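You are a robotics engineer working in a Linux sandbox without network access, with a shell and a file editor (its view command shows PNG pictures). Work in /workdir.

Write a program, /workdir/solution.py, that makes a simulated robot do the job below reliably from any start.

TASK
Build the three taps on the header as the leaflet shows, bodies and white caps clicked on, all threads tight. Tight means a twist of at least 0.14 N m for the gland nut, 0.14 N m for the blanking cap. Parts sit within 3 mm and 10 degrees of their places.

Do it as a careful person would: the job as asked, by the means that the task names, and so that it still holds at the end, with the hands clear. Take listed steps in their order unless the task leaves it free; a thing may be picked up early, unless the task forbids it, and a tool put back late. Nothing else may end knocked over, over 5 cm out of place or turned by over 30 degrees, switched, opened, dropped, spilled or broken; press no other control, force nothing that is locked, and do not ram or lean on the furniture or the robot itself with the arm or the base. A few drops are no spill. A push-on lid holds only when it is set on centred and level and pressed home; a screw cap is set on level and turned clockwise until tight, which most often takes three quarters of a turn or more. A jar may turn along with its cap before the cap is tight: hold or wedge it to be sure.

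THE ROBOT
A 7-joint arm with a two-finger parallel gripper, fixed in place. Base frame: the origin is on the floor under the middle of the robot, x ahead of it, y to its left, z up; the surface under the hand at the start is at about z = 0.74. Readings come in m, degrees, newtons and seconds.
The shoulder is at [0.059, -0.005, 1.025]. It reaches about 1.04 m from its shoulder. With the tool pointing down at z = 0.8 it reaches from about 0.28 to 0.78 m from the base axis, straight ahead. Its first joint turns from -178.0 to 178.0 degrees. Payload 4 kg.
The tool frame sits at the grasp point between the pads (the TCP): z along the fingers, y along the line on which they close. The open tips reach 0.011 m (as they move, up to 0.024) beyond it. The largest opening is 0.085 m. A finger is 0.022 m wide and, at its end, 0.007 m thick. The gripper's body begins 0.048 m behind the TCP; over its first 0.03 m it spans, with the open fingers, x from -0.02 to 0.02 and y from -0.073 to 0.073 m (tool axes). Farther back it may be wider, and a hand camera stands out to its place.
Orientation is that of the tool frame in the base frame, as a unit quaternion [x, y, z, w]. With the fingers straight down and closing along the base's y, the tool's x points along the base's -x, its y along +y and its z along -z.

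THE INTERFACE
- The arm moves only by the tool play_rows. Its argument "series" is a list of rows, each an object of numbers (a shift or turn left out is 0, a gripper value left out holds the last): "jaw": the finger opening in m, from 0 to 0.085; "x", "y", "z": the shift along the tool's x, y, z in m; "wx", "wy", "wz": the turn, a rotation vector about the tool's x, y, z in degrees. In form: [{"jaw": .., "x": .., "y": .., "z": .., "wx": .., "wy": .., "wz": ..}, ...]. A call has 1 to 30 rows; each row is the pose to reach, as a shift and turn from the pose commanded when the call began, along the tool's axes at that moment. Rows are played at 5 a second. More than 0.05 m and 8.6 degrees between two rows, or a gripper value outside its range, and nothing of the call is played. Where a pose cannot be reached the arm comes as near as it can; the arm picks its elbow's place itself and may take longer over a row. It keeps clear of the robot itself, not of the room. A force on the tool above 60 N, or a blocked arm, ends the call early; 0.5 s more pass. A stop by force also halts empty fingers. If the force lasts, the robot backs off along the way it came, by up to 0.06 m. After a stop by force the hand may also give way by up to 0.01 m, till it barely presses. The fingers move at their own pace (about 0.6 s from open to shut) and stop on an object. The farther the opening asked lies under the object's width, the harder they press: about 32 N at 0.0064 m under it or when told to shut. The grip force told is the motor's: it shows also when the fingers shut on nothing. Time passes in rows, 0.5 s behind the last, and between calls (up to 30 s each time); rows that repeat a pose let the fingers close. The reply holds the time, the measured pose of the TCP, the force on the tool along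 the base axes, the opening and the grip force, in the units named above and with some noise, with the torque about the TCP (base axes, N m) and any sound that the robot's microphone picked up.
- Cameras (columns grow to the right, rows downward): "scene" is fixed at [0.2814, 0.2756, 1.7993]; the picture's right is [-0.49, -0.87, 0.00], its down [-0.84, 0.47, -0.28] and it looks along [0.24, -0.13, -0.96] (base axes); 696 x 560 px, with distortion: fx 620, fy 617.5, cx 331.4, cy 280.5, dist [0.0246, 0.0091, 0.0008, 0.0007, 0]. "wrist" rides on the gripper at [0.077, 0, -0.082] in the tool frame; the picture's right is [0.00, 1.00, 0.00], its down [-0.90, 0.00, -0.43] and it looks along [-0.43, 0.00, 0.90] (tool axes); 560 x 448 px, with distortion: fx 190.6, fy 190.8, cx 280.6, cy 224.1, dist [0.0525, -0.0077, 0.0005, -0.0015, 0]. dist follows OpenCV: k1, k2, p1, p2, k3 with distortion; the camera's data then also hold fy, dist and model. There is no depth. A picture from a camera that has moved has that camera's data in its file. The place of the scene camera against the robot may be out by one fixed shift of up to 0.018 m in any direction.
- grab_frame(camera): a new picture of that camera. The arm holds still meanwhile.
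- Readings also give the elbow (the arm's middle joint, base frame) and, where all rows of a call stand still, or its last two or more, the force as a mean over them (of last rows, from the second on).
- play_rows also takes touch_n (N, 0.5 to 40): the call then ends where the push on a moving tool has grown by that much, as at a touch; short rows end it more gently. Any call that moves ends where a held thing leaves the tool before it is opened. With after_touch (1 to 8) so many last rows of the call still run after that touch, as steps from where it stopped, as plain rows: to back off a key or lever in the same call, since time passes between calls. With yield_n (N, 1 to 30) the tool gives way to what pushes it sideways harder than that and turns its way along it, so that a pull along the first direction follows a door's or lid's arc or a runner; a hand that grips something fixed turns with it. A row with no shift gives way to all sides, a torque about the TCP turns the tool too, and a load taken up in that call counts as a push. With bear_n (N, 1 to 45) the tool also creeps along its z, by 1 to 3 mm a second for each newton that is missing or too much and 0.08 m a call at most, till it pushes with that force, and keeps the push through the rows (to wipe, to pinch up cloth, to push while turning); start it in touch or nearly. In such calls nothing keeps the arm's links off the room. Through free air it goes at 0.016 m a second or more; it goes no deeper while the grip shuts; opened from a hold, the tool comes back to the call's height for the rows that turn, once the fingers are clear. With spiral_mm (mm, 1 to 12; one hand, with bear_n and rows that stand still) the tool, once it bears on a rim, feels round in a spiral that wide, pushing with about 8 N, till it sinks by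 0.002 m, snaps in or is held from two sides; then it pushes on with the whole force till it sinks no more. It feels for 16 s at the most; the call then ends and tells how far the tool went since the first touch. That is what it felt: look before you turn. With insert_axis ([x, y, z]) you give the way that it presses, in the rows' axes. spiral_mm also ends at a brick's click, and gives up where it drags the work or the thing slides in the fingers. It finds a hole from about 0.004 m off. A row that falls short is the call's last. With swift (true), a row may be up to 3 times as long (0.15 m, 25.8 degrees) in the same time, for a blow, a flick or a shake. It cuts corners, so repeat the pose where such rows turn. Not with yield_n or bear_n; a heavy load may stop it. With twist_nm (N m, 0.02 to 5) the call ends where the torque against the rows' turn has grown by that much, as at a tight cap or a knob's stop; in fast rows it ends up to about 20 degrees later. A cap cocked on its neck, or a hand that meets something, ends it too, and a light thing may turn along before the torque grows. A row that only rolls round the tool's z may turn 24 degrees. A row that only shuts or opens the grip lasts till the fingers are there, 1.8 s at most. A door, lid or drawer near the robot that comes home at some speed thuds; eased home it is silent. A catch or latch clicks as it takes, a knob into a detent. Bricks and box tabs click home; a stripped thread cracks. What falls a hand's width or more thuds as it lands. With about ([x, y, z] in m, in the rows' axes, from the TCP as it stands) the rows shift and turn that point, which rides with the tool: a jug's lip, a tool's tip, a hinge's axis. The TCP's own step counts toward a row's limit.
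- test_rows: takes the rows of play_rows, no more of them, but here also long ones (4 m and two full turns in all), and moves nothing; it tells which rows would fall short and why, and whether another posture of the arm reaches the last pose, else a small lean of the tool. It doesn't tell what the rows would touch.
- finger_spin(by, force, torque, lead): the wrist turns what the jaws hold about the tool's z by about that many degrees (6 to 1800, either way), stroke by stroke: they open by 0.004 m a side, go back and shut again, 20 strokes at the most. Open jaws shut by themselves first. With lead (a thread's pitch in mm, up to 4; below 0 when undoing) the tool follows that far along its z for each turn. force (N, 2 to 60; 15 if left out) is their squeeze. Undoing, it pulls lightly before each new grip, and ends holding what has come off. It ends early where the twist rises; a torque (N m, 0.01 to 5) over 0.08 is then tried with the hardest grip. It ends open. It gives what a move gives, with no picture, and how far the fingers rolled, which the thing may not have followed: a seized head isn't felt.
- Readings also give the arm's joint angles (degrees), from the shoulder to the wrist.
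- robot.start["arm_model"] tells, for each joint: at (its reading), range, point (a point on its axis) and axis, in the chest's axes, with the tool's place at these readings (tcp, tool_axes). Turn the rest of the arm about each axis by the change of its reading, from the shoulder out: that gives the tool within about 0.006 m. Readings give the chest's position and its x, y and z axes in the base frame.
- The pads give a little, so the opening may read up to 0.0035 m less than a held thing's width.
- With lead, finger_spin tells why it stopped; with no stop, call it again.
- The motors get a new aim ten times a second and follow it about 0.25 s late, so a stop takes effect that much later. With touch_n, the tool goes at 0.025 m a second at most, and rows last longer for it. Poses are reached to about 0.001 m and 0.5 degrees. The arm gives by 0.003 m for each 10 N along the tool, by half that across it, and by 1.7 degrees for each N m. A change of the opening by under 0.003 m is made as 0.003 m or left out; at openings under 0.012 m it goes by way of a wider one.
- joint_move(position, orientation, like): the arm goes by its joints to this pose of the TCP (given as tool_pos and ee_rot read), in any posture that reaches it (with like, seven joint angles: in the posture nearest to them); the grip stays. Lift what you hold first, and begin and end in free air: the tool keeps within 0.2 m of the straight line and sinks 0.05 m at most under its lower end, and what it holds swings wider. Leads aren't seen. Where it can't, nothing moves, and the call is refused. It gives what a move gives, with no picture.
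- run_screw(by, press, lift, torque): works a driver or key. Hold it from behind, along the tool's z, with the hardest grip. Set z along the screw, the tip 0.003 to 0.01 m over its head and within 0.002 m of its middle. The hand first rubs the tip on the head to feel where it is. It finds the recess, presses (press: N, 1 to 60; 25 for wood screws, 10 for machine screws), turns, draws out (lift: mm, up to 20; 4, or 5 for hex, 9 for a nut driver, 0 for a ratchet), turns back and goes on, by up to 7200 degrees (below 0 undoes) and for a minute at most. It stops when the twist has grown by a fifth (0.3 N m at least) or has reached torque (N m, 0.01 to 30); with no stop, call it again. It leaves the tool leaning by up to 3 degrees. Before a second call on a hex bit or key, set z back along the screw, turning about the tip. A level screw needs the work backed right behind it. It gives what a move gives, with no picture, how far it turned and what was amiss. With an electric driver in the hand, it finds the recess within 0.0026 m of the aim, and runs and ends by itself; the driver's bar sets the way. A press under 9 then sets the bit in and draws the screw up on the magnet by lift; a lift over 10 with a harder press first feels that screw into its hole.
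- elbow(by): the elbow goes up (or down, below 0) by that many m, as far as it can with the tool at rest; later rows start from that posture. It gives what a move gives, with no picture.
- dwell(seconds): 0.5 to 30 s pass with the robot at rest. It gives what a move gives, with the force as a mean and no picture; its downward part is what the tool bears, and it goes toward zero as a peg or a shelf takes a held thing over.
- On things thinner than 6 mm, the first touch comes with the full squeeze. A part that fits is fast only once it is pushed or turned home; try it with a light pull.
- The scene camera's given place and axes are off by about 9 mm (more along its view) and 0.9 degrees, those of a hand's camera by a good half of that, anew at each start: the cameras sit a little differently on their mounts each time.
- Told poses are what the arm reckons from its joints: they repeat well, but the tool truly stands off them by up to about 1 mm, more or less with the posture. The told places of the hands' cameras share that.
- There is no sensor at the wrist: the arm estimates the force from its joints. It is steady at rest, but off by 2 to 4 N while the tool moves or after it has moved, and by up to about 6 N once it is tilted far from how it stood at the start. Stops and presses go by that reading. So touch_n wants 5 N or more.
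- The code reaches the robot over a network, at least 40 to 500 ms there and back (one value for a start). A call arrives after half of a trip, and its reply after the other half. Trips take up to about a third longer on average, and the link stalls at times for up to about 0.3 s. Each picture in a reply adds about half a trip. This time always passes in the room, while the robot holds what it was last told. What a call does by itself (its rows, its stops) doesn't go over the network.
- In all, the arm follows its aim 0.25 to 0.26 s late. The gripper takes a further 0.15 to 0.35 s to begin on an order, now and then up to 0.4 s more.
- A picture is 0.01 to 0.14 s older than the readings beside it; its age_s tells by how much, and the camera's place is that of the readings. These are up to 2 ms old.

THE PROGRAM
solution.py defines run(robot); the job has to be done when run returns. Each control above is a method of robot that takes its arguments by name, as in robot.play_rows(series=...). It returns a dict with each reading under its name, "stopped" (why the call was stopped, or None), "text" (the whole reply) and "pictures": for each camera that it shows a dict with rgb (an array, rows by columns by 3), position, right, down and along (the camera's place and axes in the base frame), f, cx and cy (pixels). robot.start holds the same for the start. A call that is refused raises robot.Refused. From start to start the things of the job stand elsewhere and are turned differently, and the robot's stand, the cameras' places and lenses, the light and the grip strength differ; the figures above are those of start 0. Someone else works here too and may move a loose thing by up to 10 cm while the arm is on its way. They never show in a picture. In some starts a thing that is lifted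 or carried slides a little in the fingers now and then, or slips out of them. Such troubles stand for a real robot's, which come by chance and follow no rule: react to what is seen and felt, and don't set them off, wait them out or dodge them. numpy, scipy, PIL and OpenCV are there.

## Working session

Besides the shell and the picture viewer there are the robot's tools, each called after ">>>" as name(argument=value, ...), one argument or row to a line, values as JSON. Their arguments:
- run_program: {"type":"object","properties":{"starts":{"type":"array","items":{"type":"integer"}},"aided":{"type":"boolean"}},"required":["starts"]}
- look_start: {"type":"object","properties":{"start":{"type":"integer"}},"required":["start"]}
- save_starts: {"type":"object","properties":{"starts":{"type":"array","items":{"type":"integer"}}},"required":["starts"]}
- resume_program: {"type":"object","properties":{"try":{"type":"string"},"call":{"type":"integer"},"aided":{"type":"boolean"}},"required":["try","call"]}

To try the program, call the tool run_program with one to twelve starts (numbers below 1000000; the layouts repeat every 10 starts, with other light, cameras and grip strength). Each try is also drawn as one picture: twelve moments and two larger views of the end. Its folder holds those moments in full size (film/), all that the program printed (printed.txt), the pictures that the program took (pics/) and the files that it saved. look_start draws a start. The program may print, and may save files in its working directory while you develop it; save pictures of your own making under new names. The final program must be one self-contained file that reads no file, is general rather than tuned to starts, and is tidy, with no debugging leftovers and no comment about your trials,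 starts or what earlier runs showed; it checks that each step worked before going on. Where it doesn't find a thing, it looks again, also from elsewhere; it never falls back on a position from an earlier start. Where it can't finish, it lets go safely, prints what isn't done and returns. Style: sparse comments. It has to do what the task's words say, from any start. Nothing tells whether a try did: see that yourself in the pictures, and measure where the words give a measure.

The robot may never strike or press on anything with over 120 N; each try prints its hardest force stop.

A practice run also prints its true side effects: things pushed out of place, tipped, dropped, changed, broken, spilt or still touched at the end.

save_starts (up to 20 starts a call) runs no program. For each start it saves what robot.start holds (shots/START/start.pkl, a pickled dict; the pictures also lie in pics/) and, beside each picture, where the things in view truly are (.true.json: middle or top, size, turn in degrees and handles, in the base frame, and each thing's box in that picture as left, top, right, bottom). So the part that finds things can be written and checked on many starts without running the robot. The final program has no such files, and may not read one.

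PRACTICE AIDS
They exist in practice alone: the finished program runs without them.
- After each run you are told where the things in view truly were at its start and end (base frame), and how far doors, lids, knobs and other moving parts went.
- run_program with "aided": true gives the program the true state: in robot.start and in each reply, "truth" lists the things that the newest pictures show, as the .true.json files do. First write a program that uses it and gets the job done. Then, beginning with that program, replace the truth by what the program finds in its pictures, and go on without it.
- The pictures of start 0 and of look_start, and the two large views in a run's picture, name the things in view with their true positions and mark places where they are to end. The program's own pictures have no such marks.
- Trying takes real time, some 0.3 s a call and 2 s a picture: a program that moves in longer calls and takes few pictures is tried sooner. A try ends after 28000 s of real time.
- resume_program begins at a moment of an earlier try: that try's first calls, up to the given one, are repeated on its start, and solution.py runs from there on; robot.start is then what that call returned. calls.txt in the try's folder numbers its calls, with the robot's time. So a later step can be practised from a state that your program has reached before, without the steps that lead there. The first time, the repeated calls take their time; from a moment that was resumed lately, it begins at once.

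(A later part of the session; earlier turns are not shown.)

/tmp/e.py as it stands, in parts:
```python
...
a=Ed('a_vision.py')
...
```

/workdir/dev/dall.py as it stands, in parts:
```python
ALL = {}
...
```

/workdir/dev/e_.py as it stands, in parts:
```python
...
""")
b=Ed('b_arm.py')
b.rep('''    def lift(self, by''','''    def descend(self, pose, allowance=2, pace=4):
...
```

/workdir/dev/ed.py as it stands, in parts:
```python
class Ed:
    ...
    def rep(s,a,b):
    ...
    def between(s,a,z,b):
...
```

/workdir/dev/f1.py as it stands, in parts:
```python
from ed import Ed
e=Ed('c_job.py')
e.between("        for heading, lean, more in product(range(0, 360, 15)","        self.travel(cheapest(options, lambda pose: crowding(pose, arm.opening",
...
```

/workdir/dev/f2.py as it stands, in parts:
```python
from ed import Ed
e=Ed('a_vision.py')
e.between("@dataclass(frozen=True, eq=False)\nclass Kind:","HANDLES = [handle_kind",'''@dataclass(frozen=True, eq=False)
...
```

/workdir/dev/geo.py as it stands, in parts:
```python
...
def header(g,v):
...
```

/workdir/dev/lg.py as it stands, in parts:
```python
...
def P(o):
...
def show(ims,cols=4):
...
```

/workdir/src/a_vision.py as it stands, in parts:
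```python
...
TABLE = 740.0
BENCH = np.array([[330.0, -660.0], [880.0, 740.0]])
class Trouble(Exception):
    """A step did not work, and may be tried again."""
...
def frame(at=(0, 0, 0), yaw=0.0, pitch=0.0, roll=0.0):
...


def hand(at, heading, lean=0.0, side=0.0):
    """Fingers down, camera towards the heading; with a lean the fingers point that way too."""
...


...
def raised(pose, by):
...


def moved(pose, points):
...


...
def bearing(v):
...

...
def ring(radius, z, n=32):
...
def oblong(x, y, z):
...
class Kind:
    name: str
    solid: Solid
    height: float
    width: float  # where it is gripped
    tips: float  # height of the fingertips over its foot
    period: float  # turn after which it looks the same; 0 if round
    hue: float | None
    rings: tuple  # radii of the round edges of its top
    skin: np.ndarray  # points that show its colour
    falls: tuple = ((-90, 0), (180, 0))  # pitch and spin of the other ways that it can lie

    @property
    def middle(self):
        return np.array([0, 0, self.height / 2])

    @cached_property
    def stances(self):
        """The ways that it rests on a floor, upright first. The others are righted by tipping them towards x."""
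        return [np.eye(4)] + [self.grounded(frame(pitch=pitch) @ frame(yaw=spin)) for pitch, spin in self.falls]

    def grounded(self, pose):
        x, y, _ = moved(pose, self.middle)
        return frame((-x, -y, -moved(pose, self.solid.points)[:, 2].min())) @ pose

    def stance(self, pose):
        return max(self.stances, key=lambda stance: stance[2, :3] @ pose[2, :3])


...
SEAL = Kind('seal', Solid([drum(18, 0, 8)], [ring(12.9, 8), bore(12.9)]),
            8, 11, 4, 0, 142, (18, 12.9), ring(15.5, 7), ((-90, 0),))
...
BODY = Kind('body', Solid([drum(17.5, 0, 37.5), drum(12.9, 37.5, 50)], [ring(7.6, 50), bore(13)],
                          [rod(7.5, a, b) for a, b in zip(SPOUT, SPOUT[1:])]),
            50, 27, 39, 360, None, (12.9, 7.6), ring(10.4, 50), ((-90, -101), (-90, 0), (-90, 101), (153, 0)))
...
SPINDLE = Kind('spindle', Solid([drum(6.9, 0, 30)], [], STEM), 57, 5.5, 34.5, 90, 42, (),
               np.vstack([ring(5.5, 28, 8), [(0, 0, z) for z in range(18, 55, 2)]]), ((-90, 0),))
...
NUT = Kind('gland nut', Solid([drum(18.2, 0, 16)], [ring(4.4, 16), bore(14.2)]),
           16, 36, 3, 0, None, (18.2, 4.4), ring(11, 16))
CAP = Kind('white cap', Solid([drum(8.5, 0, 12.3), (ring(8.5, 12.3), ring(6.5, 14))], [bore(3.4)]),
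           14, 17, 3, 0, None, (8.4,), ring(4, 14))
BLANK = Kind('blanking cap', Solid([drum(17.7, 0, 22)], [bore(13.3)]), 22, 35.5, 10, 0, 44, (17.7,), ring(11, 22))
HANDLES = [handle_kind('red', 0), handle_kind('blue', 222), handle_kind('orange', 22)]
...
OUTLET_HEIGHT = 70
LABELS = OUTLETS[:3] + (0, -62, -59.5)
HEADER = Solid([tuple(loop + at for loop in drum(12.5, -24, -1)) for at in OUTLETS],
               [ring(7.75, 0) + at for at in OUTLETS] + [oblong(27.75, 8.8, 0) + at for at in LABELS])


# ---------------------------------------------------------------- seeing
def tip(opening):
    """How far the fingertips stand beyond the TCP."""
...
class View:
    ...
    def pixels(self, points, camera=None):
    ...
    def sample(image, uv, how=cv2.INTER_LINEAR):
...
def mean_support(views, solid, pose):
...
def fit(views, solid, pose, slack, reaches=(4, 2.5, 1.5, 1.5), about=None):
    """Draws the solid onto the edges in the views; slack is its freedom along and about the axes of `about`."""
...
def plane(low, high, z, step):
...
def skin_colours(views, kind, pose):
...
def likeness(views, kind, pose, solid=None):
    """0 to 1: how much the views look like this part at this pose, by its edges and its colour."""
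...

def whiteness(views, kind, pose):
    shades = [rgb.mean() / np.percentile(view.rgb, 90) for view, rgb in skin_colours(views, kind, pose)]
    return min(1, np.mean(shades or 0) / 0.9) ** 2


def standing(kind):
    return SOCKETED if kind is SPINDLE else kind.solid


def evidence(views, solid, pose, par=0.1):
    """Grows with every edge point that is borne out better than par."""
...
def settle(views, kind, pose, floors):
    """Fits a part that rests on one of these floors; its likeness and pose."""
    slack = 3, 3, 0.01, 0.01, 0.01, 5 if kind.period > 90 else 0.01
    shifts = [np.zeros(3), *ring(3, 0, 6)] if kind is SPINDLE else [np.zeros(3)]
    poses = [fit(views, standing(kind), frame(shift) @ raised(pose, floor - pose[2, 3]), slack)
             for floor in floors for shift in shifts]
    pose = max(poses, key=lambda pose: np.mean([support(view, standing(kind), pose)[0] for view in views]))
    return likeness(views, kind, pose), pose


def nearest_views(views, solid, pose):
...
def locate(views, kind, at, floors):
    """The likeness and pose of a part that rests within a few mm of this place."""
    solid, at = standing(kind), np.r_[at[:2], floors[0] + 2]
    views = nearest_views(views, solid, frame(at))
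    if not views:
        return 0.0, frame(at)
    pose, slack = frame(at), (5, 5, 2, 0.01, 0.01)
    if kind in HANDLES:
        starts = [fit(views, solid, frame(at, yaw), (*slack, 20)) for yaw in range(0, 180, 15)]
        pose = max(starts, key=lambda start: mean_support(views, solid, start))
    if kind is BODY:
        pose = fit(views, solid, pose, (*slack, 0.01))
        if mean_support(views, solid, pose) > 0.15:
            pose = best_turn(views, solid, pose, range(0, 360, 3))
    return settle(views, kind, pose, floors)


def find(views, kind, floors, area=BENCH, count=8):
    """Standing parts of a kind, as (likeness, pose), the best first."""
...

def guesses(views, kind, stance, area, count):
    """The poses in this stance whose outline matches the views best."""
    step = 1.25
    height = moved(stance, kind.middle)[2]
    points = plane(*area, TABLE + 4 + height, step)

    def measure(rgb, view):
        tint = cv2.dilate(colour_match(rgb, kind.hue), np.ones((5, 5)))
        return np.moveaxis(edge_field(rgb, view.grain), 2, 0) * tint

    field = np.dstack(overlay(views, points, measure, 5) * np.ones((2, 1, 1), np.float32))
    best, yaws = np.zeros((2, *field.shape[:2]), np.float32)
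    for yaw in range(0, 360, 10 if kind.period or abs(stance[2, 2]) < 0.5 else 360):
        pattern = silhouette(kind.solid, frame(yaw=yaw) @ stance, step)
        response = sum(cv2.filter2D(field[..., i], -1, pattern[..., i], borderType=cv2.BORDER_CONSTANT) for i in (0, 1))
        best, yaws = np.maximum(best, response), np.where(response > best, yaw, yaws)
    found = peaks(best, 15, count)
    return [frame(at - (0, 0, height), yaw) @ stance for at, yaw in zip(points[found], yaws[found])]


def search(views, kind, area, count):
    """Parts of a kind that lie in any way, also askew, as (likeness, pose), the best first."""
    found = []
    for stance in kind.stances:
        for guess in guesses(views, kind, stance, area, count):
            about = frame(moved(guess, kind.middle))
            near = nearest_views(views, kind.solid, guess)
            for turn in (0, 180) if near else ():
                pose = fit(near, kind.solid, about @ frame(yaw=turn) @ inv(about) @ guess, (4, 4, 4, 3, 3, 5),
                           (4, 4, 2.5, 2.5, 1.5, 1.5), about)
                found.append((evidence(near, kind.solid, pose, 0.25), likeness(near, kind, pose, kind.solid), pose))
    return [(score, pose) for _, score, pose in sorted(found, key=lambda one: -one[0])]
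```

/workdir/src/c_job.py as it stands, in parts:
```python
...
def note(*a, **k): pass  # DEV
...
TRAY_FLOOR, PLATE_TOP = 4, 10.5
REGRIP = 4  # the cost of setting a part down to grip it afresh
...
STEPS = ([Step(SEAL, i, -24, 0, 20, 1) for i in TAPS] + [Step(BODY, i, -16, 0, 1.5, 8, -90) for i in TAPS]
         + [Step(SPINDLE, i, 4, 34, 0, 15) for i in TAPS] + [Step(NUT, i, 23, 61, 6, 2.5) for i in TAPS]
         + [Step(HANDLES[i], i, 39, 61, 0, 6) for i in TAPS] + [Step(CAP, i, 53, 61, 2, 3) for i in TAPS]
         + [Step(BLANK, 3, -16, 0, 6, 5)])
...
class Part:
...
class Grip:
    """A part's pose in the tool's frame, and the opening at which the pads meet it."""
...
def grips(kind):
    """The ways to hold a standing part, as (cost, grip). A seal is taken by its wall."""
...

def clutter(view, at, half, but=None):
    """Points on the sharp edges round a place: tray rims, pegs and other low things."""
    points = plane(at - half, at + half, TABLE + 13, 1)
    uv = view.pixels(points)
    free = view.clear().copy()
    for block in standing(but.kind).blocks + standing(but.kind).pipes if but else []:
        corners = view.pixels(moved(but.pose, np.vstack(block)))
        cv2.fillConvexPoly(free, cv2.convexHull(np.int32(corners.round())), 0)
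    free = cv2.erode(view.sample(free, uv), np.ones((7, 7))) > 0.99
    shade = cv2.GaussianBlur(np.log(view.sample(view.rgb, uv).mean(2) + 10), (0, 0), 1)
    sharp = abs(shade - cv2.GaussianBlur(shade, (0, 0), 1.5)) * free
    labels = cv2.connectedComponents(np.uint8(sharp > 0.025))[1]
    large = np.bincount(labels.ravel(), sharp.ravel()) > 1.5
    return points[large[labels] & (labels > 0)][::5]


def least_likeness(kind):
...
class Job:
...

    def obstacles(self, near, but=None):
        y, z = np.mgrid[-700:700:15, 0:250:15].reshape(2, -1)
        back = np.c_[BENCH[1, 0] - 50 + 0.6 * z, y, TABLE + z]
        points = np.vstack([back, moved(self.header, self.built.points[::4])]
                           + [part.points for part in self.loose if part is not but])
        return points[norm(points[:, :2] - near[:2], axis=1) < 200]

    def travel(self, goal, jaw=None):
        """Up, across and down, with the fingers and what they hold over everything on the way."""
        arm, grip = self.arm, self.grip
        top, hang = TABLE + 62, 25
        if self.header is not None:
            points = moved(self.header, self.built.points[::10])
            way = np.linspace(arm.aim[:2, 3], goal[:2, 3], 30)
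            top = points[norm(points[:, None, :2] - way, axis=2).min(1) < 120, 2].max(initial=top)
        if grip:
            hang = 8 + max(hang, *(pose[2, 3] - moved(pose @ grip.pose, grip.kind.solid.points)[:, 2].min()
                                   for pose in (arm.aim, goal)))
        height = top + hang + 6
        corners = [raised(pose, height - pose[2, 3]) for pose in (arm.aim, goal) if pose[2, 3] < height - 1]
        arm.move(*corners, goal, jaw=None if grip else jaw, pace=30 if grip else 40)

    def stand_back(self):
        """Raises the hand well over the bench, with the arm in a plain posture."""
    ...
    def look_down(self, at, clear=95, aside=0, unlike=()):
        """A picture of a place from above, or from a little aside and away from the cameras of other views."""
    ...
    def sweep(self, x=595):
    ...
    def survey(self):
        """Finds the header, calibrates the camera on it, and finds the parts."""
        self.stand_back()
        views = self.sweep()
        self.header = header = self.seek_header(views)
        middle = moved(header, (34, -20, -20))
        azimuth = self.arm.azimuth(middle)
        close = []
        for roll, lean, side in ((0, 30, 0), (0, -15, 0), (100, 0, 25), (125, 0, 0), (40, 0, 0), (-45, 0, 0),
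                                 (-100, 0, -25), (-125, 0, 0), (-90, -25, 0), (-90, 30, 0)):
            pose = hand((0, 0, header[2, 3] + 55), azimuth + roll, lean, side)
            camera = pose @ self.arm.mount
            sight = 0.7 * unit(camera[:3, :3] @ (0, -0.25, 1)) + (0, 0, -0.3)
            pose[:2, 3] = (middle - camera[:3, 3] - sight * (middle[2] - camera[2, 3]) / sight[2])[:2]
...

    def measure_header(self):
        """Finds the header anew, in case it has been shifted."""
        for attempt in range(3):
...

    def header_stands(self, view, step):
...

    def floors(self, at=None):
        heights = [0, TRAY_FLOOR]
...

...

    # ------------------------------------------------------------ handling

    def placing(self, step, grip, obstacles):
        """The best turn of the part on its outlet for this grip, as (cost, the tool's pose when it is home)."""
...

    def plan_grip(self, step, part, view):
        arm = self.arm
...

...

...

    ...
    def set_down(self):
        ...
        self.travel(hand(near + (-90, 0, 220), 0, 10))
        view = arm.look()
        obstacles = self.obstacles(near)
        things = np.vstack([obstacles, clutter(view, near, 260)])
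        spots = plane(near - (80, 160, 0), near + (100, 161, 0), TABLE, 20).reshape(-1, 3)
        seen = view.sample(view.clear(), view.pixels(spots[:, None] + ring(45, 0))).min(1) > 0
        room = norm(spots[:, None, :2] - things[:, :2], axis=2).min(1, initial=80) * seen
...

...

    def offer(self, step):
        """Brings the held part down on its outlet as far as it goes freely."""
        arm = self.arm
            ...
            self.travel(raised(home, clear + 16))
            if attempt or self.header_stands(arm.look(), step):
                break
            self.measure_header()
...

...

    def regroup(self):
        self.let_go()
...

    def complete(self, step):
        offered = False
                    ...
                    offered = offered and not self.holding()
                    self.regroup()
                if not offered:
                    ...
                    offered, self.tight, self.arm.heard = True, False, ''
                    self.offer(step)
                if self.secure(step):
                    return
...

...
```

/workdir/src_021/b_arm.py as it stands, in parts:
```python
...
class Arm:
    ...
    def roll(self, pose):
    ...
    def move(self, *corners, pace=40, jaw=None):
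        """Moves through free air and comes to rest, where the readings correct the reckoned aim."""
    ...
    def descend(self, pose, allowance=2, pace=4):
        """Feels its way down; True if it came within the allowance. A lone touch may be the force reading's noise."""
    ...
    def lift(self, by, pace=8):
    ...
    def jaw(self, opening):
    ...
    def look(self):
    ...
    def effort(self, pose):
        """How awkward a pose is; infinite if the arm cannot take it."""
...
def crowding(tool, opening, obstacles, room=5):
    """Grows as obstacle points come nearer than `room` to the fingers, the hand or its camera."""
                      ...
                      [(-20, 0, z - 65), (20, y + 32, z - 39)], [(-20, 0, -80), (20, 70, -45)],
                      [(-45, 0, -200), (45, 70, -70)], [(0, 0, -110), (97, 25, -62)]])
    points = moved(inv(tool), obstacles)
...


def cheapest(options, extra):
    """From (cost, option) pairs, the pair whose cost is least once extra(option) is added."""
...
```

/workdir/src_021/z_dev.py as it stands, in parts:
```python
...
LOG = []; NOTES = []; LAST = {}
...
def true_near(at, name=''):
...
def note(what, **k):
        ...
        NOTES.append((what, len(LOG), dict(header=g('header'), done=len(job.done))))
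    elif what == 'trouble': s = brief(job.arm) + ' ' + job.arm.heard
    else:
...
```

View /workdir/v/a.png

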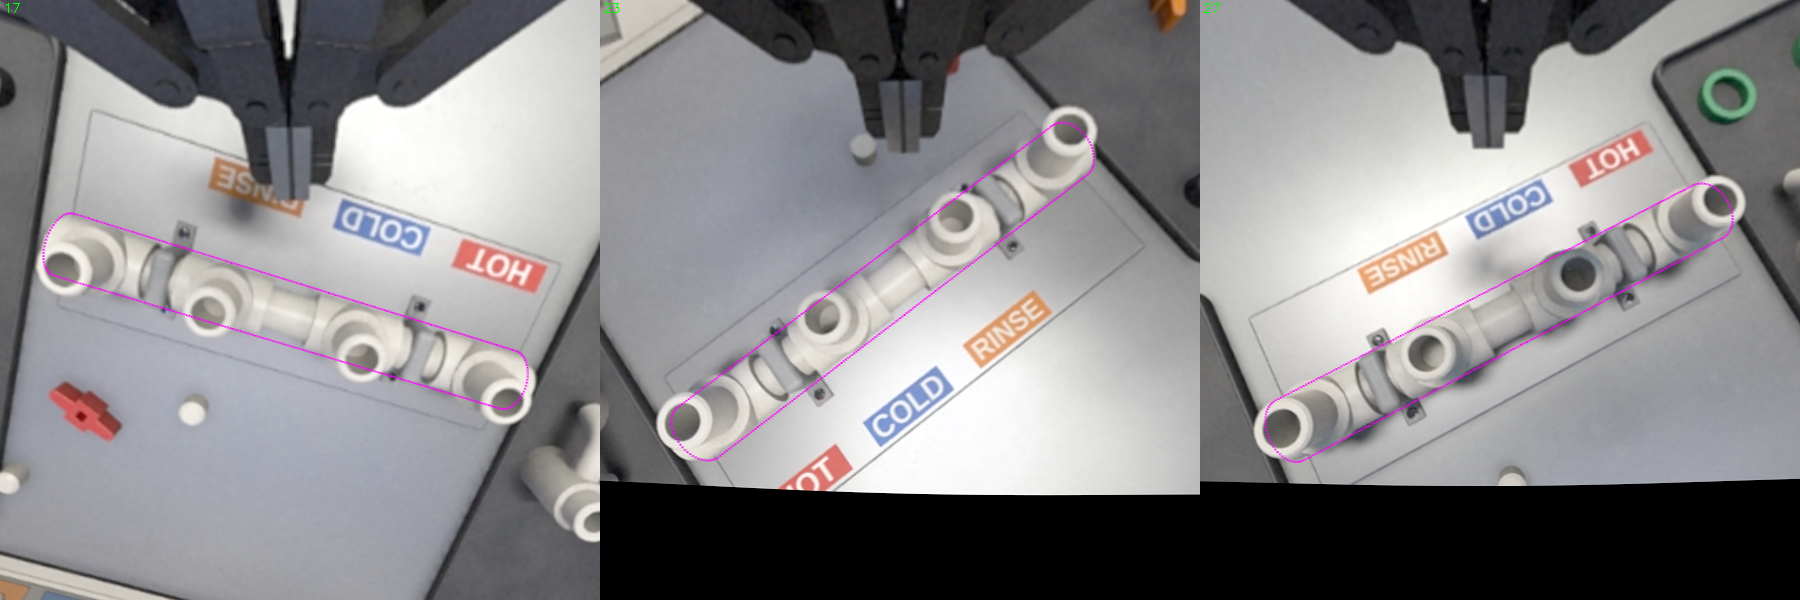

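```bash
cd /workdir/dev; cat > f3.py <<'E'
from ed import Ed
e=Ed('a_vision.py')
e.rep('''[oblong(27.75, 8.8, 0) + at for at in LABELS])
''','''[oblong(27.75, 8.8, 0) + at for at in LABELS])
MAIN_PIPE = moved(frame((0, 0, -43), pitch=90), np.vstack([ring(18, x, 12) for x in range(-95, 164, 6)]))
''')
e.rep('"""Fits a part that rests on one of these floors; its likeness and pose."""','"""Fits a part that stands at one of the heights floors(place); its likeness and pose."""')
e.rep("for floor in floors for shift in shifts]","for floor in floors(pose[:3, 3]) for shift in shifts]")
e.rep("np.r_[at[:2], floors[0] + 2]","np.r_[at[:2], floors(at).mean()]")
e.rep("a part that rests within a few mm","a part that stands within a few mm")
e.between("def whiteness(","def standing(",'''def whiteness(views, kind, pose):
    """0 to 1 for a white cap, which is told from the trays' pegs by its shade; 1 for other parts."""
    if kind is not CAP:
        return 1
    shades = [rgb.mean() / view.white for view, rgb in skin_colours(views, kind, pose)]
    return min(1, np.mean(shades or 0) / 0.9) ** 2


''')
e.rep('''    @cached_property
    def edges(self):''','''    @cached_property
    def white(self):
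        return np.percentile(self.rgb, 90)

    @cached_property
    def edges(self):''')
e.rep("def guesses(views, kind, stance, area, count):","def guesses(views, kind, stance, floors, area, count):")
e.rep("    return [frame(at - (0, 0, height), yaw) @ stance for at, yaw in zip(points[found], yaws[found])]",
      "    return [frame((*at[:2], floors(at).max()), yaw) @ stance for at, yaw in zip(points[found], yaws[found])]")
e.rep('''    height = moved(stance, kind.middle)[2]
    points = plane(*area, TABLE + 4 + height, step)
''','''    points = plane(*area, TABLE + 4 + moved(stance, kind.middle)[2], step)
''')
e.between("def search(",None,'''def search(views, kind, floors, area=BENCH, count=15):
    """Parts of a kind that lie in any way, also askew, as (likeness, pose), the best borne out first."""
    found = []
    for stance in kind.stances:
        for guess in guesses(views, kind, stance, floors, area, count):
            middle = frame(moved(guess, kind.middle))
            near = nearest_views(views, kind.solid, guess)
            for turn in (0, 180) if near else ():
                pose = fit(near, kind.solid, middle @ frame(yaw=turn) @ inv(middle) @ guess, (4, 4, 4, 3, 3, 5),
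                           (4, 4, 2.5, 2.5, 1.5, 1.5), middle)
                if moved(pose - stance, kind.middle)[2] > floors(middle[:3, 3]).min() - 4:
                    found.append((evidence(near, kind.solid, pose, 0.25), likeness(near, kind, pose, kind.solid), pose))
    return [(score, pose) for _, score, pose in sorted(found, key=lambda one: -one[0])]
''')
e=Ed('b_arm.py')
e.rep("[(-45, 0, -200), (45, 70, -70)]","[(-45, 0, -280), (45, 70, -70)]")
e=Ed('c_job.py')
e.rep('''    @property
    def points(self):''','''    @property
    def at(self):
        return moved(self.pose, self.kind.middle)

    def near(self, at, within):
        return norm(self.at[:2] - at[:2]) < within

    @property
    def points(self):''')
e.rep('''    width: float

    @property
    def wide''','''    width: float
    rest: np.ndarray | None = None  # how a fallen part is to meet the bench when it is set down

    @property
    def wide''')
e.rep('''def clutter(view''','''def tipping_grips(kind, stance):
    """The ways to hold a fallen part near its foot, so as to set it down tipped over its edge, or only elsewhere."""
    for turn in range(0, 360, 30 if stance[2, 2] < -0.99 else 360):
        lying = frame(yaw=turn) @ stance
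        width = np.ptp(moved(stance, np.vstack([low for low, _ in kind.solid.blocks]))[:, 1])
        axis = moved(stance, np.outer(range(14), (0, 0, 1)))
        depth = max(moved(stance, kind.middle)[2] - 8, 1)
        shifts = np.arange(-30, 40)
        for tipping, lean, way in product((90 if kind is SPINDLE else 75, 0), range(-35, 56, 5), (1, -1)):
            after = lean - way * tipping
            if not -35 <= after <= 55:
                continue
            rest = kind.grounded(frame(pitch=tipping) @ lying)
            tips = hand((0, 0, depth + 11 * np.sin(np.radians(abs(lean)))), 90 - 90 * way, lean)
            bites = []
            for shift in shifts:
                pads = frame((shift, 0, 0)) @ tips
                x, _, z = moved(inv(pads), axis).T
                clear = moved(rest @ inv(lying) @ pads, oblong(11, 0, 0))[:, 2].min() > 0.9
                bites.append(clear * ((abs(x) < 11) & (z < 0)).sum())
            shift = shifts[np.equal(bites, max(bites))].mean()
            tool = frame((shift, 0, 0)) @ tips @ frame((0, 0, -tip(width)))
            cost = (abs(lean - 10) ** 2 + abs(after - 10) ** 2) / 1000 + 8 * (tipping == 0)
            yield cost, Grip(kind, inv(tool) @ lying, width, rest)


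def clutter(view''')
e.rep("standing(but.kind).blocks + standing(but.kind).pipes","but.kind.solid.blocks + but.kind.solid.pipes")
e.between("    def obstacles(self","    def travel",'''    def structure(self):
        """Points on the header and on what has been built on it."""
        points = self.built.points[::4]
        return moved(self.header, np.vstack([MAIN_PIPE, points[points[:, 2] > -30]]))

    def obstacles(self, near, but=None):
        y, z = np.mgrid[-700:700:15, 0:250:15].reshape(2, -1)
        back = np.c_[BENCH[1, 0] - 50 + 0.6 * z, y, TABLE + z]
        points = np.vstack([back, self.structure()] + [part.points for part in self.loose if part is not but])
        return points[norm(points[:, :2] - near[:2], axis=1) < 200 + 2 * (points[:, 2] - TABLE)]

''')
e.rep('''            points = moved(self.header, self.built.points[::10])
            way = np.linspace(arm.aim[:2, 3], goal[:2, 3], 30)
            top = points[norm(points[:, None, :2] - way, axis=2).min(1) < 120, 2].max(initial=top)
''','''            points = self.structure()
            way = np.linspace(arm.aim[:2, 3], goal[:2, 3], 30)
            berth = 120 if max(arm.aim[2, 2], goal[2, 2]) < -0.95 else 170
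            top = points[norm(points[:, None, :2] - way, axis=2).min(1) < berth, 2].max(initial=top)
''')
e.rep('''        """Finds the header anew, in case it has been shifted."""''','''        """Finds the header anew, in case it has been shifted; the pictures taken of it."""''')
e.rep('''                self.header = header
                return
''','''                self.header = header
                return views
''')
e.between("    def floors(self","    # ------------------------------------------------------------ handling",'''    def floors(self, at):
        on_plate = (abs(moved(inv(self.header), at)[:2] - (34, -15)) < (145, 60)).all()
        return self.header[2, 3] - OUTLET_HEIGHT + np.array([PLATE_TOP] if on_plate else [0, TRAY_FLOOR])

    def wanted(self):
        return Counter(step.kind for step in STEPS if step not in self.done)

    def take_stock(self, views):
        """Lists the loose parts, and adds pictures from elsewhere if any are missing."""
        self.list_parts(views)
        if self.wanted() - Counter(part.kind for part in self.loose):
            views += self.sweep(450)
            self.list_parts(views)

    def list_parts(self, views):
        self.loose = []
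        for kind in [BODY, SEAL, BLANK, *HANDLES, SPINDLE, NUT, CAP]:
            if self.wanted()[kind]:
                self.loose += self.credible(views, kind, find(views, kind, self.floors))
        note('stock', job=self)

    def credible(self, views, kind, found, but=None):
        """The finds that look right, and are not where the header or a likelier part is."""
        parts = []
        for score, pose in found:
            part = Part(kind, pose, score * whiteness(views, kind, pose))
            rivals = parts + [other for other in self.loose
                              if other is not but and (other.kind.hue is not None or other.score > 0.7 * part.score)]
            taken = np.vstack([self.structure()] + [other.points for other in rivals])
            if (part.score > least_likeness(kind) and norm(taken[:, :2] - part.at[:2], axis=1).min() > 6.5
                    and not any(other.near(part.at, 12) for other in rivals)):
                parts.append(part)
        return parts

    def trust(self, part):
        return part.score - 0.15 * sum(part.near(at, 10) for at in self.doubted)

    def sight(self, kind):
        """A loose part of this kind, and a new picture of it from above."""
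        parts = [part for part in self.loose if part.kind is kind and part.pose[2, 2] > 0.999]
        if not parts:
            raise Trouble(f'no {kind.name} is to be seen')
        part = max(parts, key=self.trust)
        at = part.at
        self.doubted.append(at)
        view = self.look_down(at, aside=50 * (kind is SPINDLE))  # brass glares from straight above
        found = [settle([view], kind, part.pose, self.floors), locate([view], kind, at, self.floors),
                 *find([view], kind, self.floors, (at - 40, at + 40), 2)]
        note('sight', kind=kind, found=found)
        for score, pose in sorted(found, key=lambda one: -one[0]):
            if score > least_likeness(kind) and part.near(pose[:, 3], 15):
                part.pose = pose
                return part, view
        raise Trouble(f'the {kind.name} is no longer there')

''')
e.between("    def plan_grip(","    def offer(",'''    def plan_grip(self, part, view, step=None):
        """The best grip on a part, with an eye to fitting it if a step is given."""
        arm, kind = self.arm, part.kind
        obstacles = self.obstacles(part.at, part)
        edges = clutter(view, part.at, 60, part)
        neighbours = step and self.neighbours(step)
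        stance = kind.stance(part.pose)
        options = []
        for cost, grip in grips(kind) if stance is kind.stances[0] else tipping_grips(kind, stance):
            tool = part.pose @ inv(grip.pose)
            cost += 3 * sum(norm((tool - bad)[:3, 3]) < 4 and tool[:3, 1] @ bad[:3, 1] > 0.95 for bad in self.missed)
            options.append((cost + arm.effort(raised(tool, 25)) + abs(arm.roll(tool) - arm.roll(arm.aim)) / 400, grip))

        def extra(grip):
            tool = part.pose @ inv(grip.pose)
            tips = moved(tool, oblong(11, grip.wide / 2 + 7, tip(grip.width)))
            return (4 * crowding(tool, grip.wide, obstacles) + crowding(tool, grip.wide, edges, 3)
                    + max(self.floors(part.at).min() - tips[:, 2].min(), 0)
                    + (min(self.placing(step, grip, neighbours)[0], REGRIP) if step else 0))

        cost, grip = cheapest(options, extra)
        note('plan', cost=cost, grip=grip, part=part, obstacles=edges)
        return grip

    def pick(self, step):
        arm, kind = self.arm, step.kind
        part, above = self.sight(kind)
        views = [above]
        grip = self.plan_grip(part, above, step)
        tool = part.pose @ inv(grip.pose)
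        low = tool @ frame((0, 0, (kind.height - kind.tips + 8) / tool[2, 2]))
        if norm((low @ arm.mount - above.camera)[:2, 3]) < 50 or kind is SPINDLE:
            views.append(self.look_down(part.at, aside=65, unlike=(above.camera, low @ arm.mount)))
        self.travel(raised(low, max(TABLE + 85 - low[2, 3], 5)), jaw=grip.wide)
        if not arm.descend(low, pace=5):
            raise Trouble('something is in the way of the hand')
        arm.move(low)
        views.append(arm.look())
        planned = part.pose
        part.pose = (locate(views, kind, part.at, self.floors) if kind is BODY
                     else settle(views, kind, planned, self.floors))[1]
        note('pick', part=part, score=likeness(views[-1:], kind, part.pose), views=views)
        if likeness(views[-1:], kind, part.pose) < 0.6 * least_likeness(kind) or planned[:, 0] @ part.pose[:, 0] < 0.98:
            raise Trouble(f'the {kind.name} is no longer there')
        arm.move(raised(part.pose @ inv(grip.pose), kind.height - kind.tips + 4))
        self.grasp(part, grip)
        self.doubted.pop()

    def grasp(self, part, grip):
        arm = self.arm
        tool = part.pose @ inv(grip.pose)
        by_stem = grip.width == SPINDLE.width
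        self.missed.append(tool)
        if not arm.descend(tool, 2 if grip.rest is None else 4, pace=3):
            raise Trouble('something is in the way of the fingers')
        arm.jaw(max(grip.width - 7, 0))
        if by_stem and 1 < arm.opening - grip.width < 3:  # held across the corners of its square
            tool = frame(part.at, -40 * np.sign(arm.roll(tool))) @ frame(-part.at) @ tool
            arm.jaw(grip.wide)
            arm.move(tool)
            arm.jaw(0)
        note('gripped', arm=arm)
        if abs(arm.opening - grip.width) > (1 if by_stem else 2.5):
            raise Trouble(f'the fingers missed the {part.kind.name}')
        grip.pose[:3, 3] += (inv(arm.pose) @ tool)[:3, 3] * (1, 0, 1)
        self.grip = grip
        self.loose.remove(part)
        self.missed.pop()
        arm.lift(20, pace=5)

    def holding(self):
        return self.grip is not None and self.arm.opening > self.grip.width - 3.5

    def held_as_taken(self, view):
        kind = self.grip.kind
        pose = fit([view], kind.solid, view.tool @ self.grip.pose, (0.5, 0.5, 0.5, 0.01, 0.01, 1), (1.5, 1.5))
        note('hold', score=mean_support([view], kind.solid, pose))
        return mean_support([view], kind.solid, pose) > (0.1 if kind in (NUT, CAP) else 0.2)

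    def set_down(self):
        """Puts the held part on a free patch of the bench, within easy reach."""
        arm, grip = self.arm, self.grip
        near = np.array([480, np.clip(arm.aim[1, 3], -300, 300), TABLE])
        self.travel(hand(near + (-90, 0, 220), 0, 10))
        view = arm.look()
        obstacles = self.obstacles(near)
        things = np.vstack([obstacles, clutter(view, near, 260)])
        spots = plane(near - (80, 160, 0), near + (100, 161, 0), TABLE, 20).reshape(-1, 3)
        seen = view.sample(view.clear(), view.pixels(spots[:, None] + ring(45, 0))).min(1) > 0
        room = norm(spots[:, None, :2] - things[:, :2], axis=2).min(1, initial=80) * seen
        landing = inv(grip.pose) if grip.rest is None else grip.rest @ inv(grip.pose)
        options = []
        for cost, spot in zip(norm(spots - near, axis=1) / 200 - room / 10, spots):
            tools = [frame(spot, yaw) @ landing for yaw in range(0, 360, 30)]
            options += [(cost + arm.effort(raised(tool, 40)) + abs(arm.roll(tool)) / 300, tool) for tool in tools]
        tool = cheapest(options, lambda tool: 4 * crowding(tool, grip.wide, obstacles, 15))[1]
        self.travel(raised(tool, 35))
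        arm.descend(raised(tool, -15), 16, pace=3)
        self.loose.append(Part(grip.kind, tool @ grip.pose, 1))
        note('set down', arm=arm, room=room.max())
        self.release()
        return self.loose[-1]

    def release(self):
        arm, grip = self.arm, self.grip
        arm.jaw(grip.wide if grip else min(arm.opening + 10, 85))
        self.grip = None
        if grip and grip.rest is not None:
            arm.move(arm.aim @ frame((0, 0, -40)), pace=5)
        arm.lift(32)

    def let_go(self):
        if self.holding():
            self.arm.lift(20)
            self.set_down()
        else:
            self.release()

    def stand_up(self, part):
        """Looks closely at a part, and moves and tips it until it stands level; False if there is none."""
        kind = part.kind
        for _ in range(5):
            views = []
            for aside in (0, 65, 65):
                views.append(self.look_down(part.at, 110, aside, [view.camera for view in views]))
            found = search(views, kind, self.floors, (part.at - 60, part.at + 60), 5)
            found = self.credible(views, kind, found, but=part)
            note('examined', part=part, found=found)
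            if not found:
                self.doubted.append(part.at)
                return False
            self.loose = [other for other in self.loose if other is not part] + found[:1]
            part = found[0]
            if part.pose[2, 2] > 0.99 and abs(self.floors(part.at) - part.pose[2, 3]).min() < 3:
                part.pose = frame(part.at - kind.middle, bearing(part.pose[:, 0]))
                return True
            grip = self.plan_grip(part, views[0])
            tool = part.pose @ inv(grip.pose)
            self.travel(raised(tool, max(TABLE + 100 - tool[2, 3], 45)), jaw=grip.wide)
            self.grasp(part, grip)
            part = self.set_down()
        raise Trouble(f'the {kind.name} does not stay upright')

    def recover(self, kind, views, known):
        """Makes sure of the parts of a kind that are not where they were known to stand, or are missing."""
        listed = [part for part in self.loose if part.kind is kind]
        suspects = [part for part in listed if not any(part.near(other.at, 6) for other in known)]
        missing = self.wanted()[kind] - len(listed) + len(suspects)
        if missing > 0:
            suspects += self.credible(views, kind, search(views, kind, self.floors))
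        note('suspects', missing=missing, found=suspects)
        for part in sorted(suspects, key=self.trust, reverse=True)[:4]:
            if missing > 0:
                missing -= self.stand_up(part)

''')
e.rep('''    def offer(self, step):
        """Brings the held part down on its outlet as far as it goes freely."""''','''    def offer(self, step, wary):
        """Brings the held part down on its outlet as far as it goes freely; if wary, only if its hold looks right."""''')
e.rep('''            if attempt or self.header_stands(arm.look(), step):
''','''            view = arm.look()
            if wary and not self.held_as_taken(view):
                raise Trouble('it has slid in the fingers')
            if attempt or self.header_stands(view, step):
''')
e.between("    def regroup(self):","    def complete",'''    def regroup(self, kind):
        known = [part for part in self.loose if self.trust(part) == part.score]
        self.let_go()
        self.stand_back()
        views = self.measure_header() + self.sweep()
        self.take_stock(views)
        self.recover(kind, views, known)

''')
e.rep("self.regroup()","self.regroup(step.kind)")
e.rep("self.offer(step)\n","self.offer(step, wary=attempt % 3 < 2)\n")
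e=Ed('z_dev.py')
e.rep("    elif what == 'trouble'",'''    elif what in ('examined', 'suspects'):
        s = f"#{len(LOG)} {g('missing', '')} " + ' | '.join(f"{p.score:.2f} {p.at} t{np.degrees(np.arccos(min(1, p.pose[2,2]))):.0f}" for p in g('found')[:5])
        if what == 'examined':
            s += ' ' + true_near(g('part').at, g('part').kind.name)
            NOTES.append((what, len(LOG), dict(kind=g('part').kind.name, at=g('part').at, pose=g('found')[0].pose if g('found') else None)))
    elif what == 'trouble\'''')
E
python f3.py; cd ..; src/build; grep -n "def tipping_grips" -A28 src/c_job.py | head -5
```

```text
81:def tipping_grips(kind, stance):
82-    """The ways to hold a fallen part near its foot, so as to set it down tipped over its edge, or only elsewhere."""
83-    for turn in range(0, 360, 30 if stance[2, 2] < -0.99 else 360):
84-        lying = frame(yaw=turn) @ stance
85-        width = np.ptp(moved(stance, np.vstack([low for low, _ in kind.solid.blocks]))[:, 1])
```

```bash
cd /workdir/dev; cat > u7.py <<'E'
from lg import *
ims=[]
for k in [SEAL,BODY,SPINDLE,NUT,HANDLES[0],CAP,BLANK]:
    for si,st in enumerate(k.stances[1:],1):
        if k is BODY and si==3: continue
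        t0=time.time(); G=sorted(tipping_grips(k,st),key=lambda a:a[0]); dt=time.time()-t0
        im=np.full((240,240,3),255,np.uint8)
        def px(P): return np.int32(np.c_[130+2.4*P[:,0],215-2.4*P[:,2]])
        for u in px(moved(st,k.solid.points)): cv2.circle(im,tuple(map(int,u)),0,(150,150,150))
        cv2.line(im,(0,215),(240,215),(0,0,0))
        G=[(c,g) for c,g in G if abs((st@inv(g.pose))[1,0])<.01]
        for (c,g),col in zip([G[0],[a for a in G if a[0]<8][-1],[a for a in G if a[0]>=8][0]],[(255,0,0),(0,160,0),(0,0,255)]):
            T=st@inv(g.pose); z=tip(g.width)
            cv2.polylines(im,[px(moved(T,[(-11,0,z-38),(-11,0,z),(11,0,z),(11,0,z-38)]))],True,col)
            cv2.polylines(im,[px(moved(T,[(-45,0,-70),(-20,0,-48),(20,0,-48),(97,0,-62)]))],False,col)
            if c<8: cv2.polylines(im,[px(moved(st@inv(g.rest),[(-40,0,0),(40,0,0)]))],False,col)
        cv2.putText(im,f'{k.name} {si} w{g.width:.1f} {dt:.1f}s c{G[0][0]:.1f}',(3,232),0,.4,(0,0,0)); ims.append(im)
show(ims,6)
E
python u7.py
```

```text
(no output)
```

View /workdir/v/a.png

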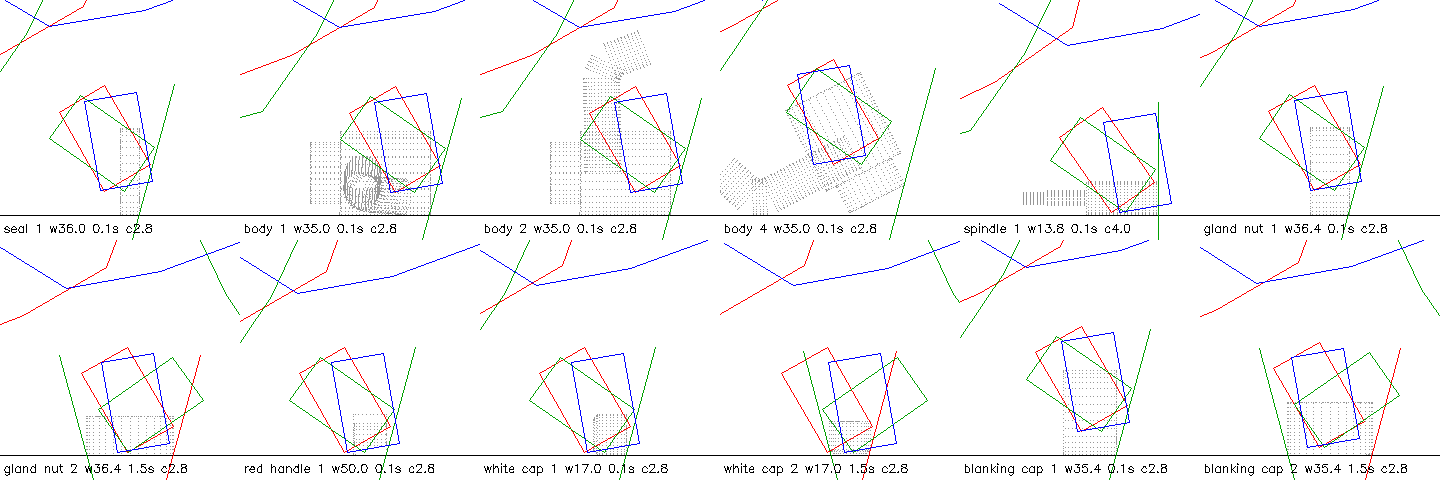

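```bash
cd /workdir/dev; cat > x5.py <<'E'

def _run(robot):
    job = Job(robot); arm = job.arm
    job.header, arm.mount, spots = ALL[min(ALL, key=lambda c: abs(c + 1 - arm.reply['clock']))]
    job.stand_back()
    views = job.measure_header() + job.sweep() + job.sweep(450)
    job.list_parts(views)
    order = [BLANK, *HANDLES, SPINDLE, BODY, NUT, CAP]
    for kind in order:
        job.loose += job.credible(views, kind, search(views, kind, job.floors))
    note('stock', job=job)
    for kind in order:
        parts = sorted([p for p in job.loose if p.kind is kind], key=lambda p: -p.score)[:job.wanted()[kind]]
        for part in parts:
            print('=====', kind.name, part.at, round(part.score, 2))
            try:
                print('RESULT', job.stand_up(part))
            except Trouble as t:
                print('TROUBLE', t); note('trouble', job=job)
                with suppress(Trouble): job.let_go()
                job.stand_back()
    NOTES.append(('calibrated', 0, dict(mount=arm.mount, header=job.header)))
    job.stand_back()
E
cd ..; src/build ../dev/x5.py ../dev/dall.py
```

```text
(no output)
```

>>> resume_program(
  try="020_start41",
  call=278,
  aided=true,
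)

```text
start 41: the program ran to its end; ended at 1357 s after 404 calls; force stops 0; side effects: none; picture: runs/026_start41/film.png
truly, at the start (base frame, m): tap header middle [0.575, 0.17, 0.775], turned -90.0 degrees; outlet seal middle [0.525, 0.532, 0.748], turned -90.0 degrees; tap spindle middle [0.52, -0.03, 0.772], turned -90.0 degrees; red wing handle middle [0.701, 0.056, 0.747], turned 64.0 degrees; outlet seal middle [0.525, 0.452, 0.748], turned -90.0 degrees; tap spindle middle [0.52, -0.11, 0.772], turned -90.0 degrees; blue wing handle middle [0.757, -0.122, 0.751], turned 173.0 degrees; outlet seal middle [0.525, 0.372, 0.748], turned -90.0 degrees; tap spindle middle [0.52, -0.19, 0.772], turned -90.0 degrees; orange wing handle middle [0.639, -0.106, 0.751], turned 142.0 degrees; tap body middle [0.557, 0.603, 0.769], turned -129.0 degrees; gland nut middle [0.617, -0.2, 0.752], turned 177.0 degrees; handle cap middle [0.769, 0.015, 0.747], turned 23.0 degrees; tap body middle [0.722, 0.564, 0.769], turned -7.0 degrees; gland nut middle [0.694, -0.181, 0.752], turned -142.0 degrees; handle cap middle [0.77, -0.074, 0.751], turned 62.0 degrees
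truly, at the end (base frame, m): tap header middle [0.575, 0.17, 0.775], turned -90.0 degrees; outlet seal middle [0.525, 0.531, 0.748], turned -90.0 degrees; tap spindle middle [0.468, -0.275, 0.747], turned 14.0 degrees; red wing handle middle [0.423, 0.003, 0.747], turned 67.0 degrees; outlet seal middle [0.525, 0.451, 0.748], turned -90.0 degrees; tap spindle middle [0.5, -0.4, 0.747], turned 60.0 degrees; blue wing handle middle [0.46, 0.073, 0.747], turned 150.0 degrees; outlet seal middle [0.525, 0.371, 0.748], turned -90.0 degrees; tap spindle middle [0.4, -0.38, 0.768], turned -146.0 degrees; orange wing handle middle [0.455, 0.411, 0.747], turned 141.0 degrees; tap body middle [0.369, -0.153, 0.765], turned -142.0 degrees; gland nut middle [0.4, 0.263, 0.748], turned 1.0 degrees; handle cap middle [0.44, 0.308, 0.747], turned 26.0 degrees; tap body middle [0.701, 0.173, 0.759], turned 156.0 degrees; gland nut middle [0.668, -0.224, 0.752], turned -143.0 degrees; handle cap middle [0.55, 0.098, 0.757], turned 81.0 degrees
```

```bash
cd /workdir; cat > dev/sr <<'E'
#!/bin/sh
grep -hv '^$' /workdir/runs/$1_*/printed.txt | sed 's/F=\[[^]]*\] Mz=[^ ]* //; s/ gf=[^ ]*//; s/t=[0-9]* //; s/  */ /g' | cut -c1-${2:-150}
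E
chmod +x dev/sr; dev/sr 026
```

```text
 header #7 [589.6 201.8 809.5 0. -0. -90. ] d [-0.2 -0.1 0. ] 0.66
 stock #32 bod0.60(381,-169) sea0.76(525,370) sea0.69(524,453) sea0.68(525,530) bla0.38(466,285) red0.49(422,2) ora0.47(455,410) gla0.72(667,-224) gla
 stock #32 bod0.60(381,-169) sea0.76(525,370) sea0.69(524,453) sea0.68(525,530) bla0.38(466,285) red0.49(422,2) ora0.47(455,410) gla0.72(667,-224) gla
===== blanking cap [465.7 285.5 750.5] 0.38
 examined #38 0.67 [465.8 286.7 757.3] t90 
 plan cost 2.9 psi 16 lean 45 w 35.4 crowd 0.2
 gripped #41 p=[458.8 285.3 773. ] psi=17 op=35.2 
 set down #46 p=[426.9 216.5 766.3] psi=60 op=35.2 room=80.00
 examined #55 0.76 [420.6 206.8 750.2] t179 
 plan cost 2.9 psi 88 lean -29 w 35.4 crowd 0.0
 gripped #58 p=[420.6 213.4 768.3] psi=88 op=35.5 
 set down #63 p=[426.8 220.7 771.3] psi=-30 op=35.5 room=69.12
 examined #72 0.74 [433.5 219.2 757.6] t91 
 plan cost 2.8 psi -30 lean 45 w 35.4 crowd 0.0
 gripped #75 p=[427.6 223.1 773.5] psi=-30 op=35.9 
 set down #80 p=[427.1 215.5 766.6] psi=60 op=35.9 room=80.00
 examined #89 0.75 [420.8 204.5 750.6] t179 
 plan cost 2.8 psi 30 lean -24 w 35.4 crowd 0.0
 gripped #92 p=[426. 207. 768.4] psi=31 op=35.2 
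 set down #97 p=[426.3 215.5 770.6] psi=-30 op=35.2 room=70.18
 examined #106 0.78 [431.3 206.3 757.8] t90 
 plan cost 2.8 psi -30 lean -25 w 35.4 crowd 0.0
 gripped #109 p=[435.7 203.9 774.8] psi=-30 op=35.5 
 set down #114 p=[426.8 192.1 764.5] psi=-30 op=35.2 room=70.03
TROUBLE the blanking cap does not stay upright
 trouble #117 p=[400. 207.3 821.3] psi=-30 op=45.2 
===== red handle [422.4 2.3 746.5] 0.49
 examined #127 0.58 [422.7 2.6 747.2] t1 TRUE[423. 3. 747.] y67.0 t0
RESULT True
===== blue handle [409. 43.3 748.6] 0.54
 examined #133 0.55 [408.9 43.5 748.6] t89 TRUE[409. 44. 749.] y-160.0 t90
 plan cost 5.8 psi 110 lean -29 w 50.0 crowd 3.0
 gripped #136 p=[405.3 54.2 764.5] psi=110 op=50.0 
 set down #141 p=[454.3 62.7 765. ] psi=60 op=50.0 room=56.01
 examined #150 0.58 [459.6 72.5 747. ] t2 TRUE[460. 73. 747.] y150.0 t0
RESULT True
===== orange handle [454.8 410.2 746.5] 0.47
 examined #156 0.58 [455.1 410.1 747.1] t0 TRUE[455. 411. 747.] y141.0 t0
RESULT True
===== spindle [ 353.5 -380.2 748.2] 0.56
 examined #163 0.54 [ 353.7 -379.8 747.2] t90 TRUE[ 355. -380. 747.] y-63.0 t90
 plan cost 4.1 psi 25 lean 54 w 13.8 crowd 0.0
 gripped #166 p=[ 354.9 -379.7 764.5] psi=25 op=14.1 
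 set down #171 p=[ 414.4 -388.3 768.4] psi=-30 op=14.1 room=80.00
 examined #180 0.53 [ 399.9 -379.3 767.6] t0 TRUE[ 400. -380. 768.] y-146.0 t0
RESULT True
===== spindle [ 467.2 -275.8 747.4] 0.56
 examined #186 0.58 [ 467.6 -275.5 746.7] t87 TRUE[ 468. -275. 747.] y14.0 t90
 plan cost 12.6 psi -76 lean -32 w 13.8 crowd 8.4
TROUBLE something is in the way of the fingers
 trouble #189 p=[ 466.9 -270.7 776.8] psi=-76 op=23.6 
===== spindle [ 388.8 -214.1 747.2] 0.5
 examined #199 0.60 [ 389.3 -214.1 746.2] t89 TRUE[ 390. -214. 747.] y77.0 t90
 plan cost 8.5 psi -13 lean -6 w 13.8 crowd 0.0
 gripped #202 p=[ 413.9 -220. 765.7] psi=-13 op=14.1 
 set down #207 p=[ 501.9 -392.4 766. ] psi=-30 op=14.1 room=64.13
 examined #216 0.58 [ 480.3 -380.7 746.9] t90 TRUE[ 481. -381. 747.] y60.0 t90
 plan cost 8.0 psi -30 lean 10 w 13.8 crowd 0.0
 gripped #219 p=[ 496.4 -389.9 766.9] psi=-31 op=14.1 
 set down #224 p=[ 516.2 -409.3 766.6] psi=-30 op=14.1 room=80.00
 examined #233 0.56 [ 501.4 -397.4 747.3] t90 TRUE[ 502. -398. 747.] y60.0 t90
 plan cost 8.0 psi -31 lean 10 w 13.8 crowd 0.0
 gripped #236 p=[ 518.3 -407.4 767.1] psi=-31 op=14.1 
 set down #241 p=[ 517.6 -410.1 766.8] psi=-30 op=14.1 room=80.00
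 examined #250 0.51 [ 498.6 -404.5 746.1] t90 TRUE[ 500. -405. 747.] y60.0 t90
 plan cost 8.0 psi -30 lean 10 w 13.8 crowd 0.0
 gripped #253 p=[ 514.8 -414.3 765.6] psi=-30 op=14.1 
 set down #258 p=[ 516.4 -409.9 765.7] psi=-30 op=14.1 room=80.00
 examined #267 0.51 [ 500. -400.5 747.4] t89 TRUE[ 501. -401. 747.] y60.0 t90
 plan cost 8.0 psi -30 lean 9 w 13.8 crowd 0.0
 gripped #270 p=[ 516.6 -409.8 767.3] psi=-30 op=14.1 
 set down #275 p=[ 516.6 -409.9 767.1] psi=-30 op=14.1 room=80.00
TROUBLE the spindle does not stay upright
 trouble #278 p=[ 510.4 -406.1 838.6] psi=-30 op=23.6 
===== body [ 380.7 -169.5 764.5] 0.6
 examined #288 0.61 [ 380.9 -169.1 764.3] t0 TRUE[ 369. -153. 765.] y-142.0 t0
RESULT True
===== gland nut [ 667.1 -224.4 751.5] 0.72
 examined #294 0.74 [ 667.5 -224.4 751.2] t1 TRUE[ 668. -224. 752.] y-143.0 t0
RESULT True
===== gland nut [366.6 394.4 748. ] 0.62
 examined #300 0.67 [366.3 394.8 747.4] t179 TRUE[366. 395. 748.] y-86.0 t180
 plan cost 34.9 psi 91 lean -30 w 36.4 crowd 0.0
 gripped #303 p=[366.9 397.5 765.6] psi=91 op=36.9 
 set down #308 p=[385.3 468.3 766.4] psi=-30 op=36.9 room=49.40
 examined #317 0.74 [393.1 461.9 757.6] t90 TRUE[393. 463. 758.] y152.0 t90
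 plan cost 2.8 psi -31 lean 50 w 36.4 crowd 0.0
 gripped #320 p=[384. 466.8 772.4] psi=-31 op=36.9 
 set down #325 p=[409.9 266.1 765.7] psi=30 op=36.9 room=52.09
 examined #334 0.70 [399.5 260.2 747.7] t180 TRUE[400. 261. 748.] y-148.0 t180
 plan cost 2.8 psi 30 lean -30 w 36.4 crowd 0.0
 gripped #337 p=[402.1 262.1 765.9] psi=30 op=36.9 
 set down #342 p=[451.7 247.4 766.6] psi=60 op=36.9 room=40.25
 examined #351 0.56 [458. 255.6 757.4] t90 TRUE[458. 256. 758.] y-120.0 t90
 plan cost 2.9 psi 60 lean -30 w 36.4 crowd 0.0
 gripped #354 p=[461.9 262.6 774.9] psi=60 op=36.9 
 set down #359 p=[385.5 262.1 764.4] psi=-0 op=36.9 room=39.45
 examined #368 0.68 [400.2 262.3 747.7] t1 TRUE[400. 263. 748.] y1.0 t0
RESULT True
===== gland nut [822.5 355.7 760.8] 0.44
 examined #374 0.34 [828.6 352.4 761.5] t91 
 plan cost 9.7 psi -1 lean 34 w 36.4 crowd 1.0
TROUBLE the arm fell short of its aim
 trouble #375 p=[793. 358.7 843. ] psi=9 op=46.7 
===== white cap [440.2 307.1 746.5] 0.45
 examined #386 0.62 [440.2 306.6 746.8] t0 TRUE[440. 308. 747.] y26.0 t0
RESULT True
===== white cap [528.4 255.3 757.1] 0.39
 examined #392 
RESULT False
===== white cap [390.4 323.3 750.5] 0.39
 examined #398 0.45 [388.9 323.3 747.4] t91 
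 plan cost 3.1 psi -22 lean 41 w 17.0 crowd 0.0
TROUBLE the arm fell short of its aim
 trouble #399 p=[354.5 324.8 842.5] psi=-5 op=26.8 
```

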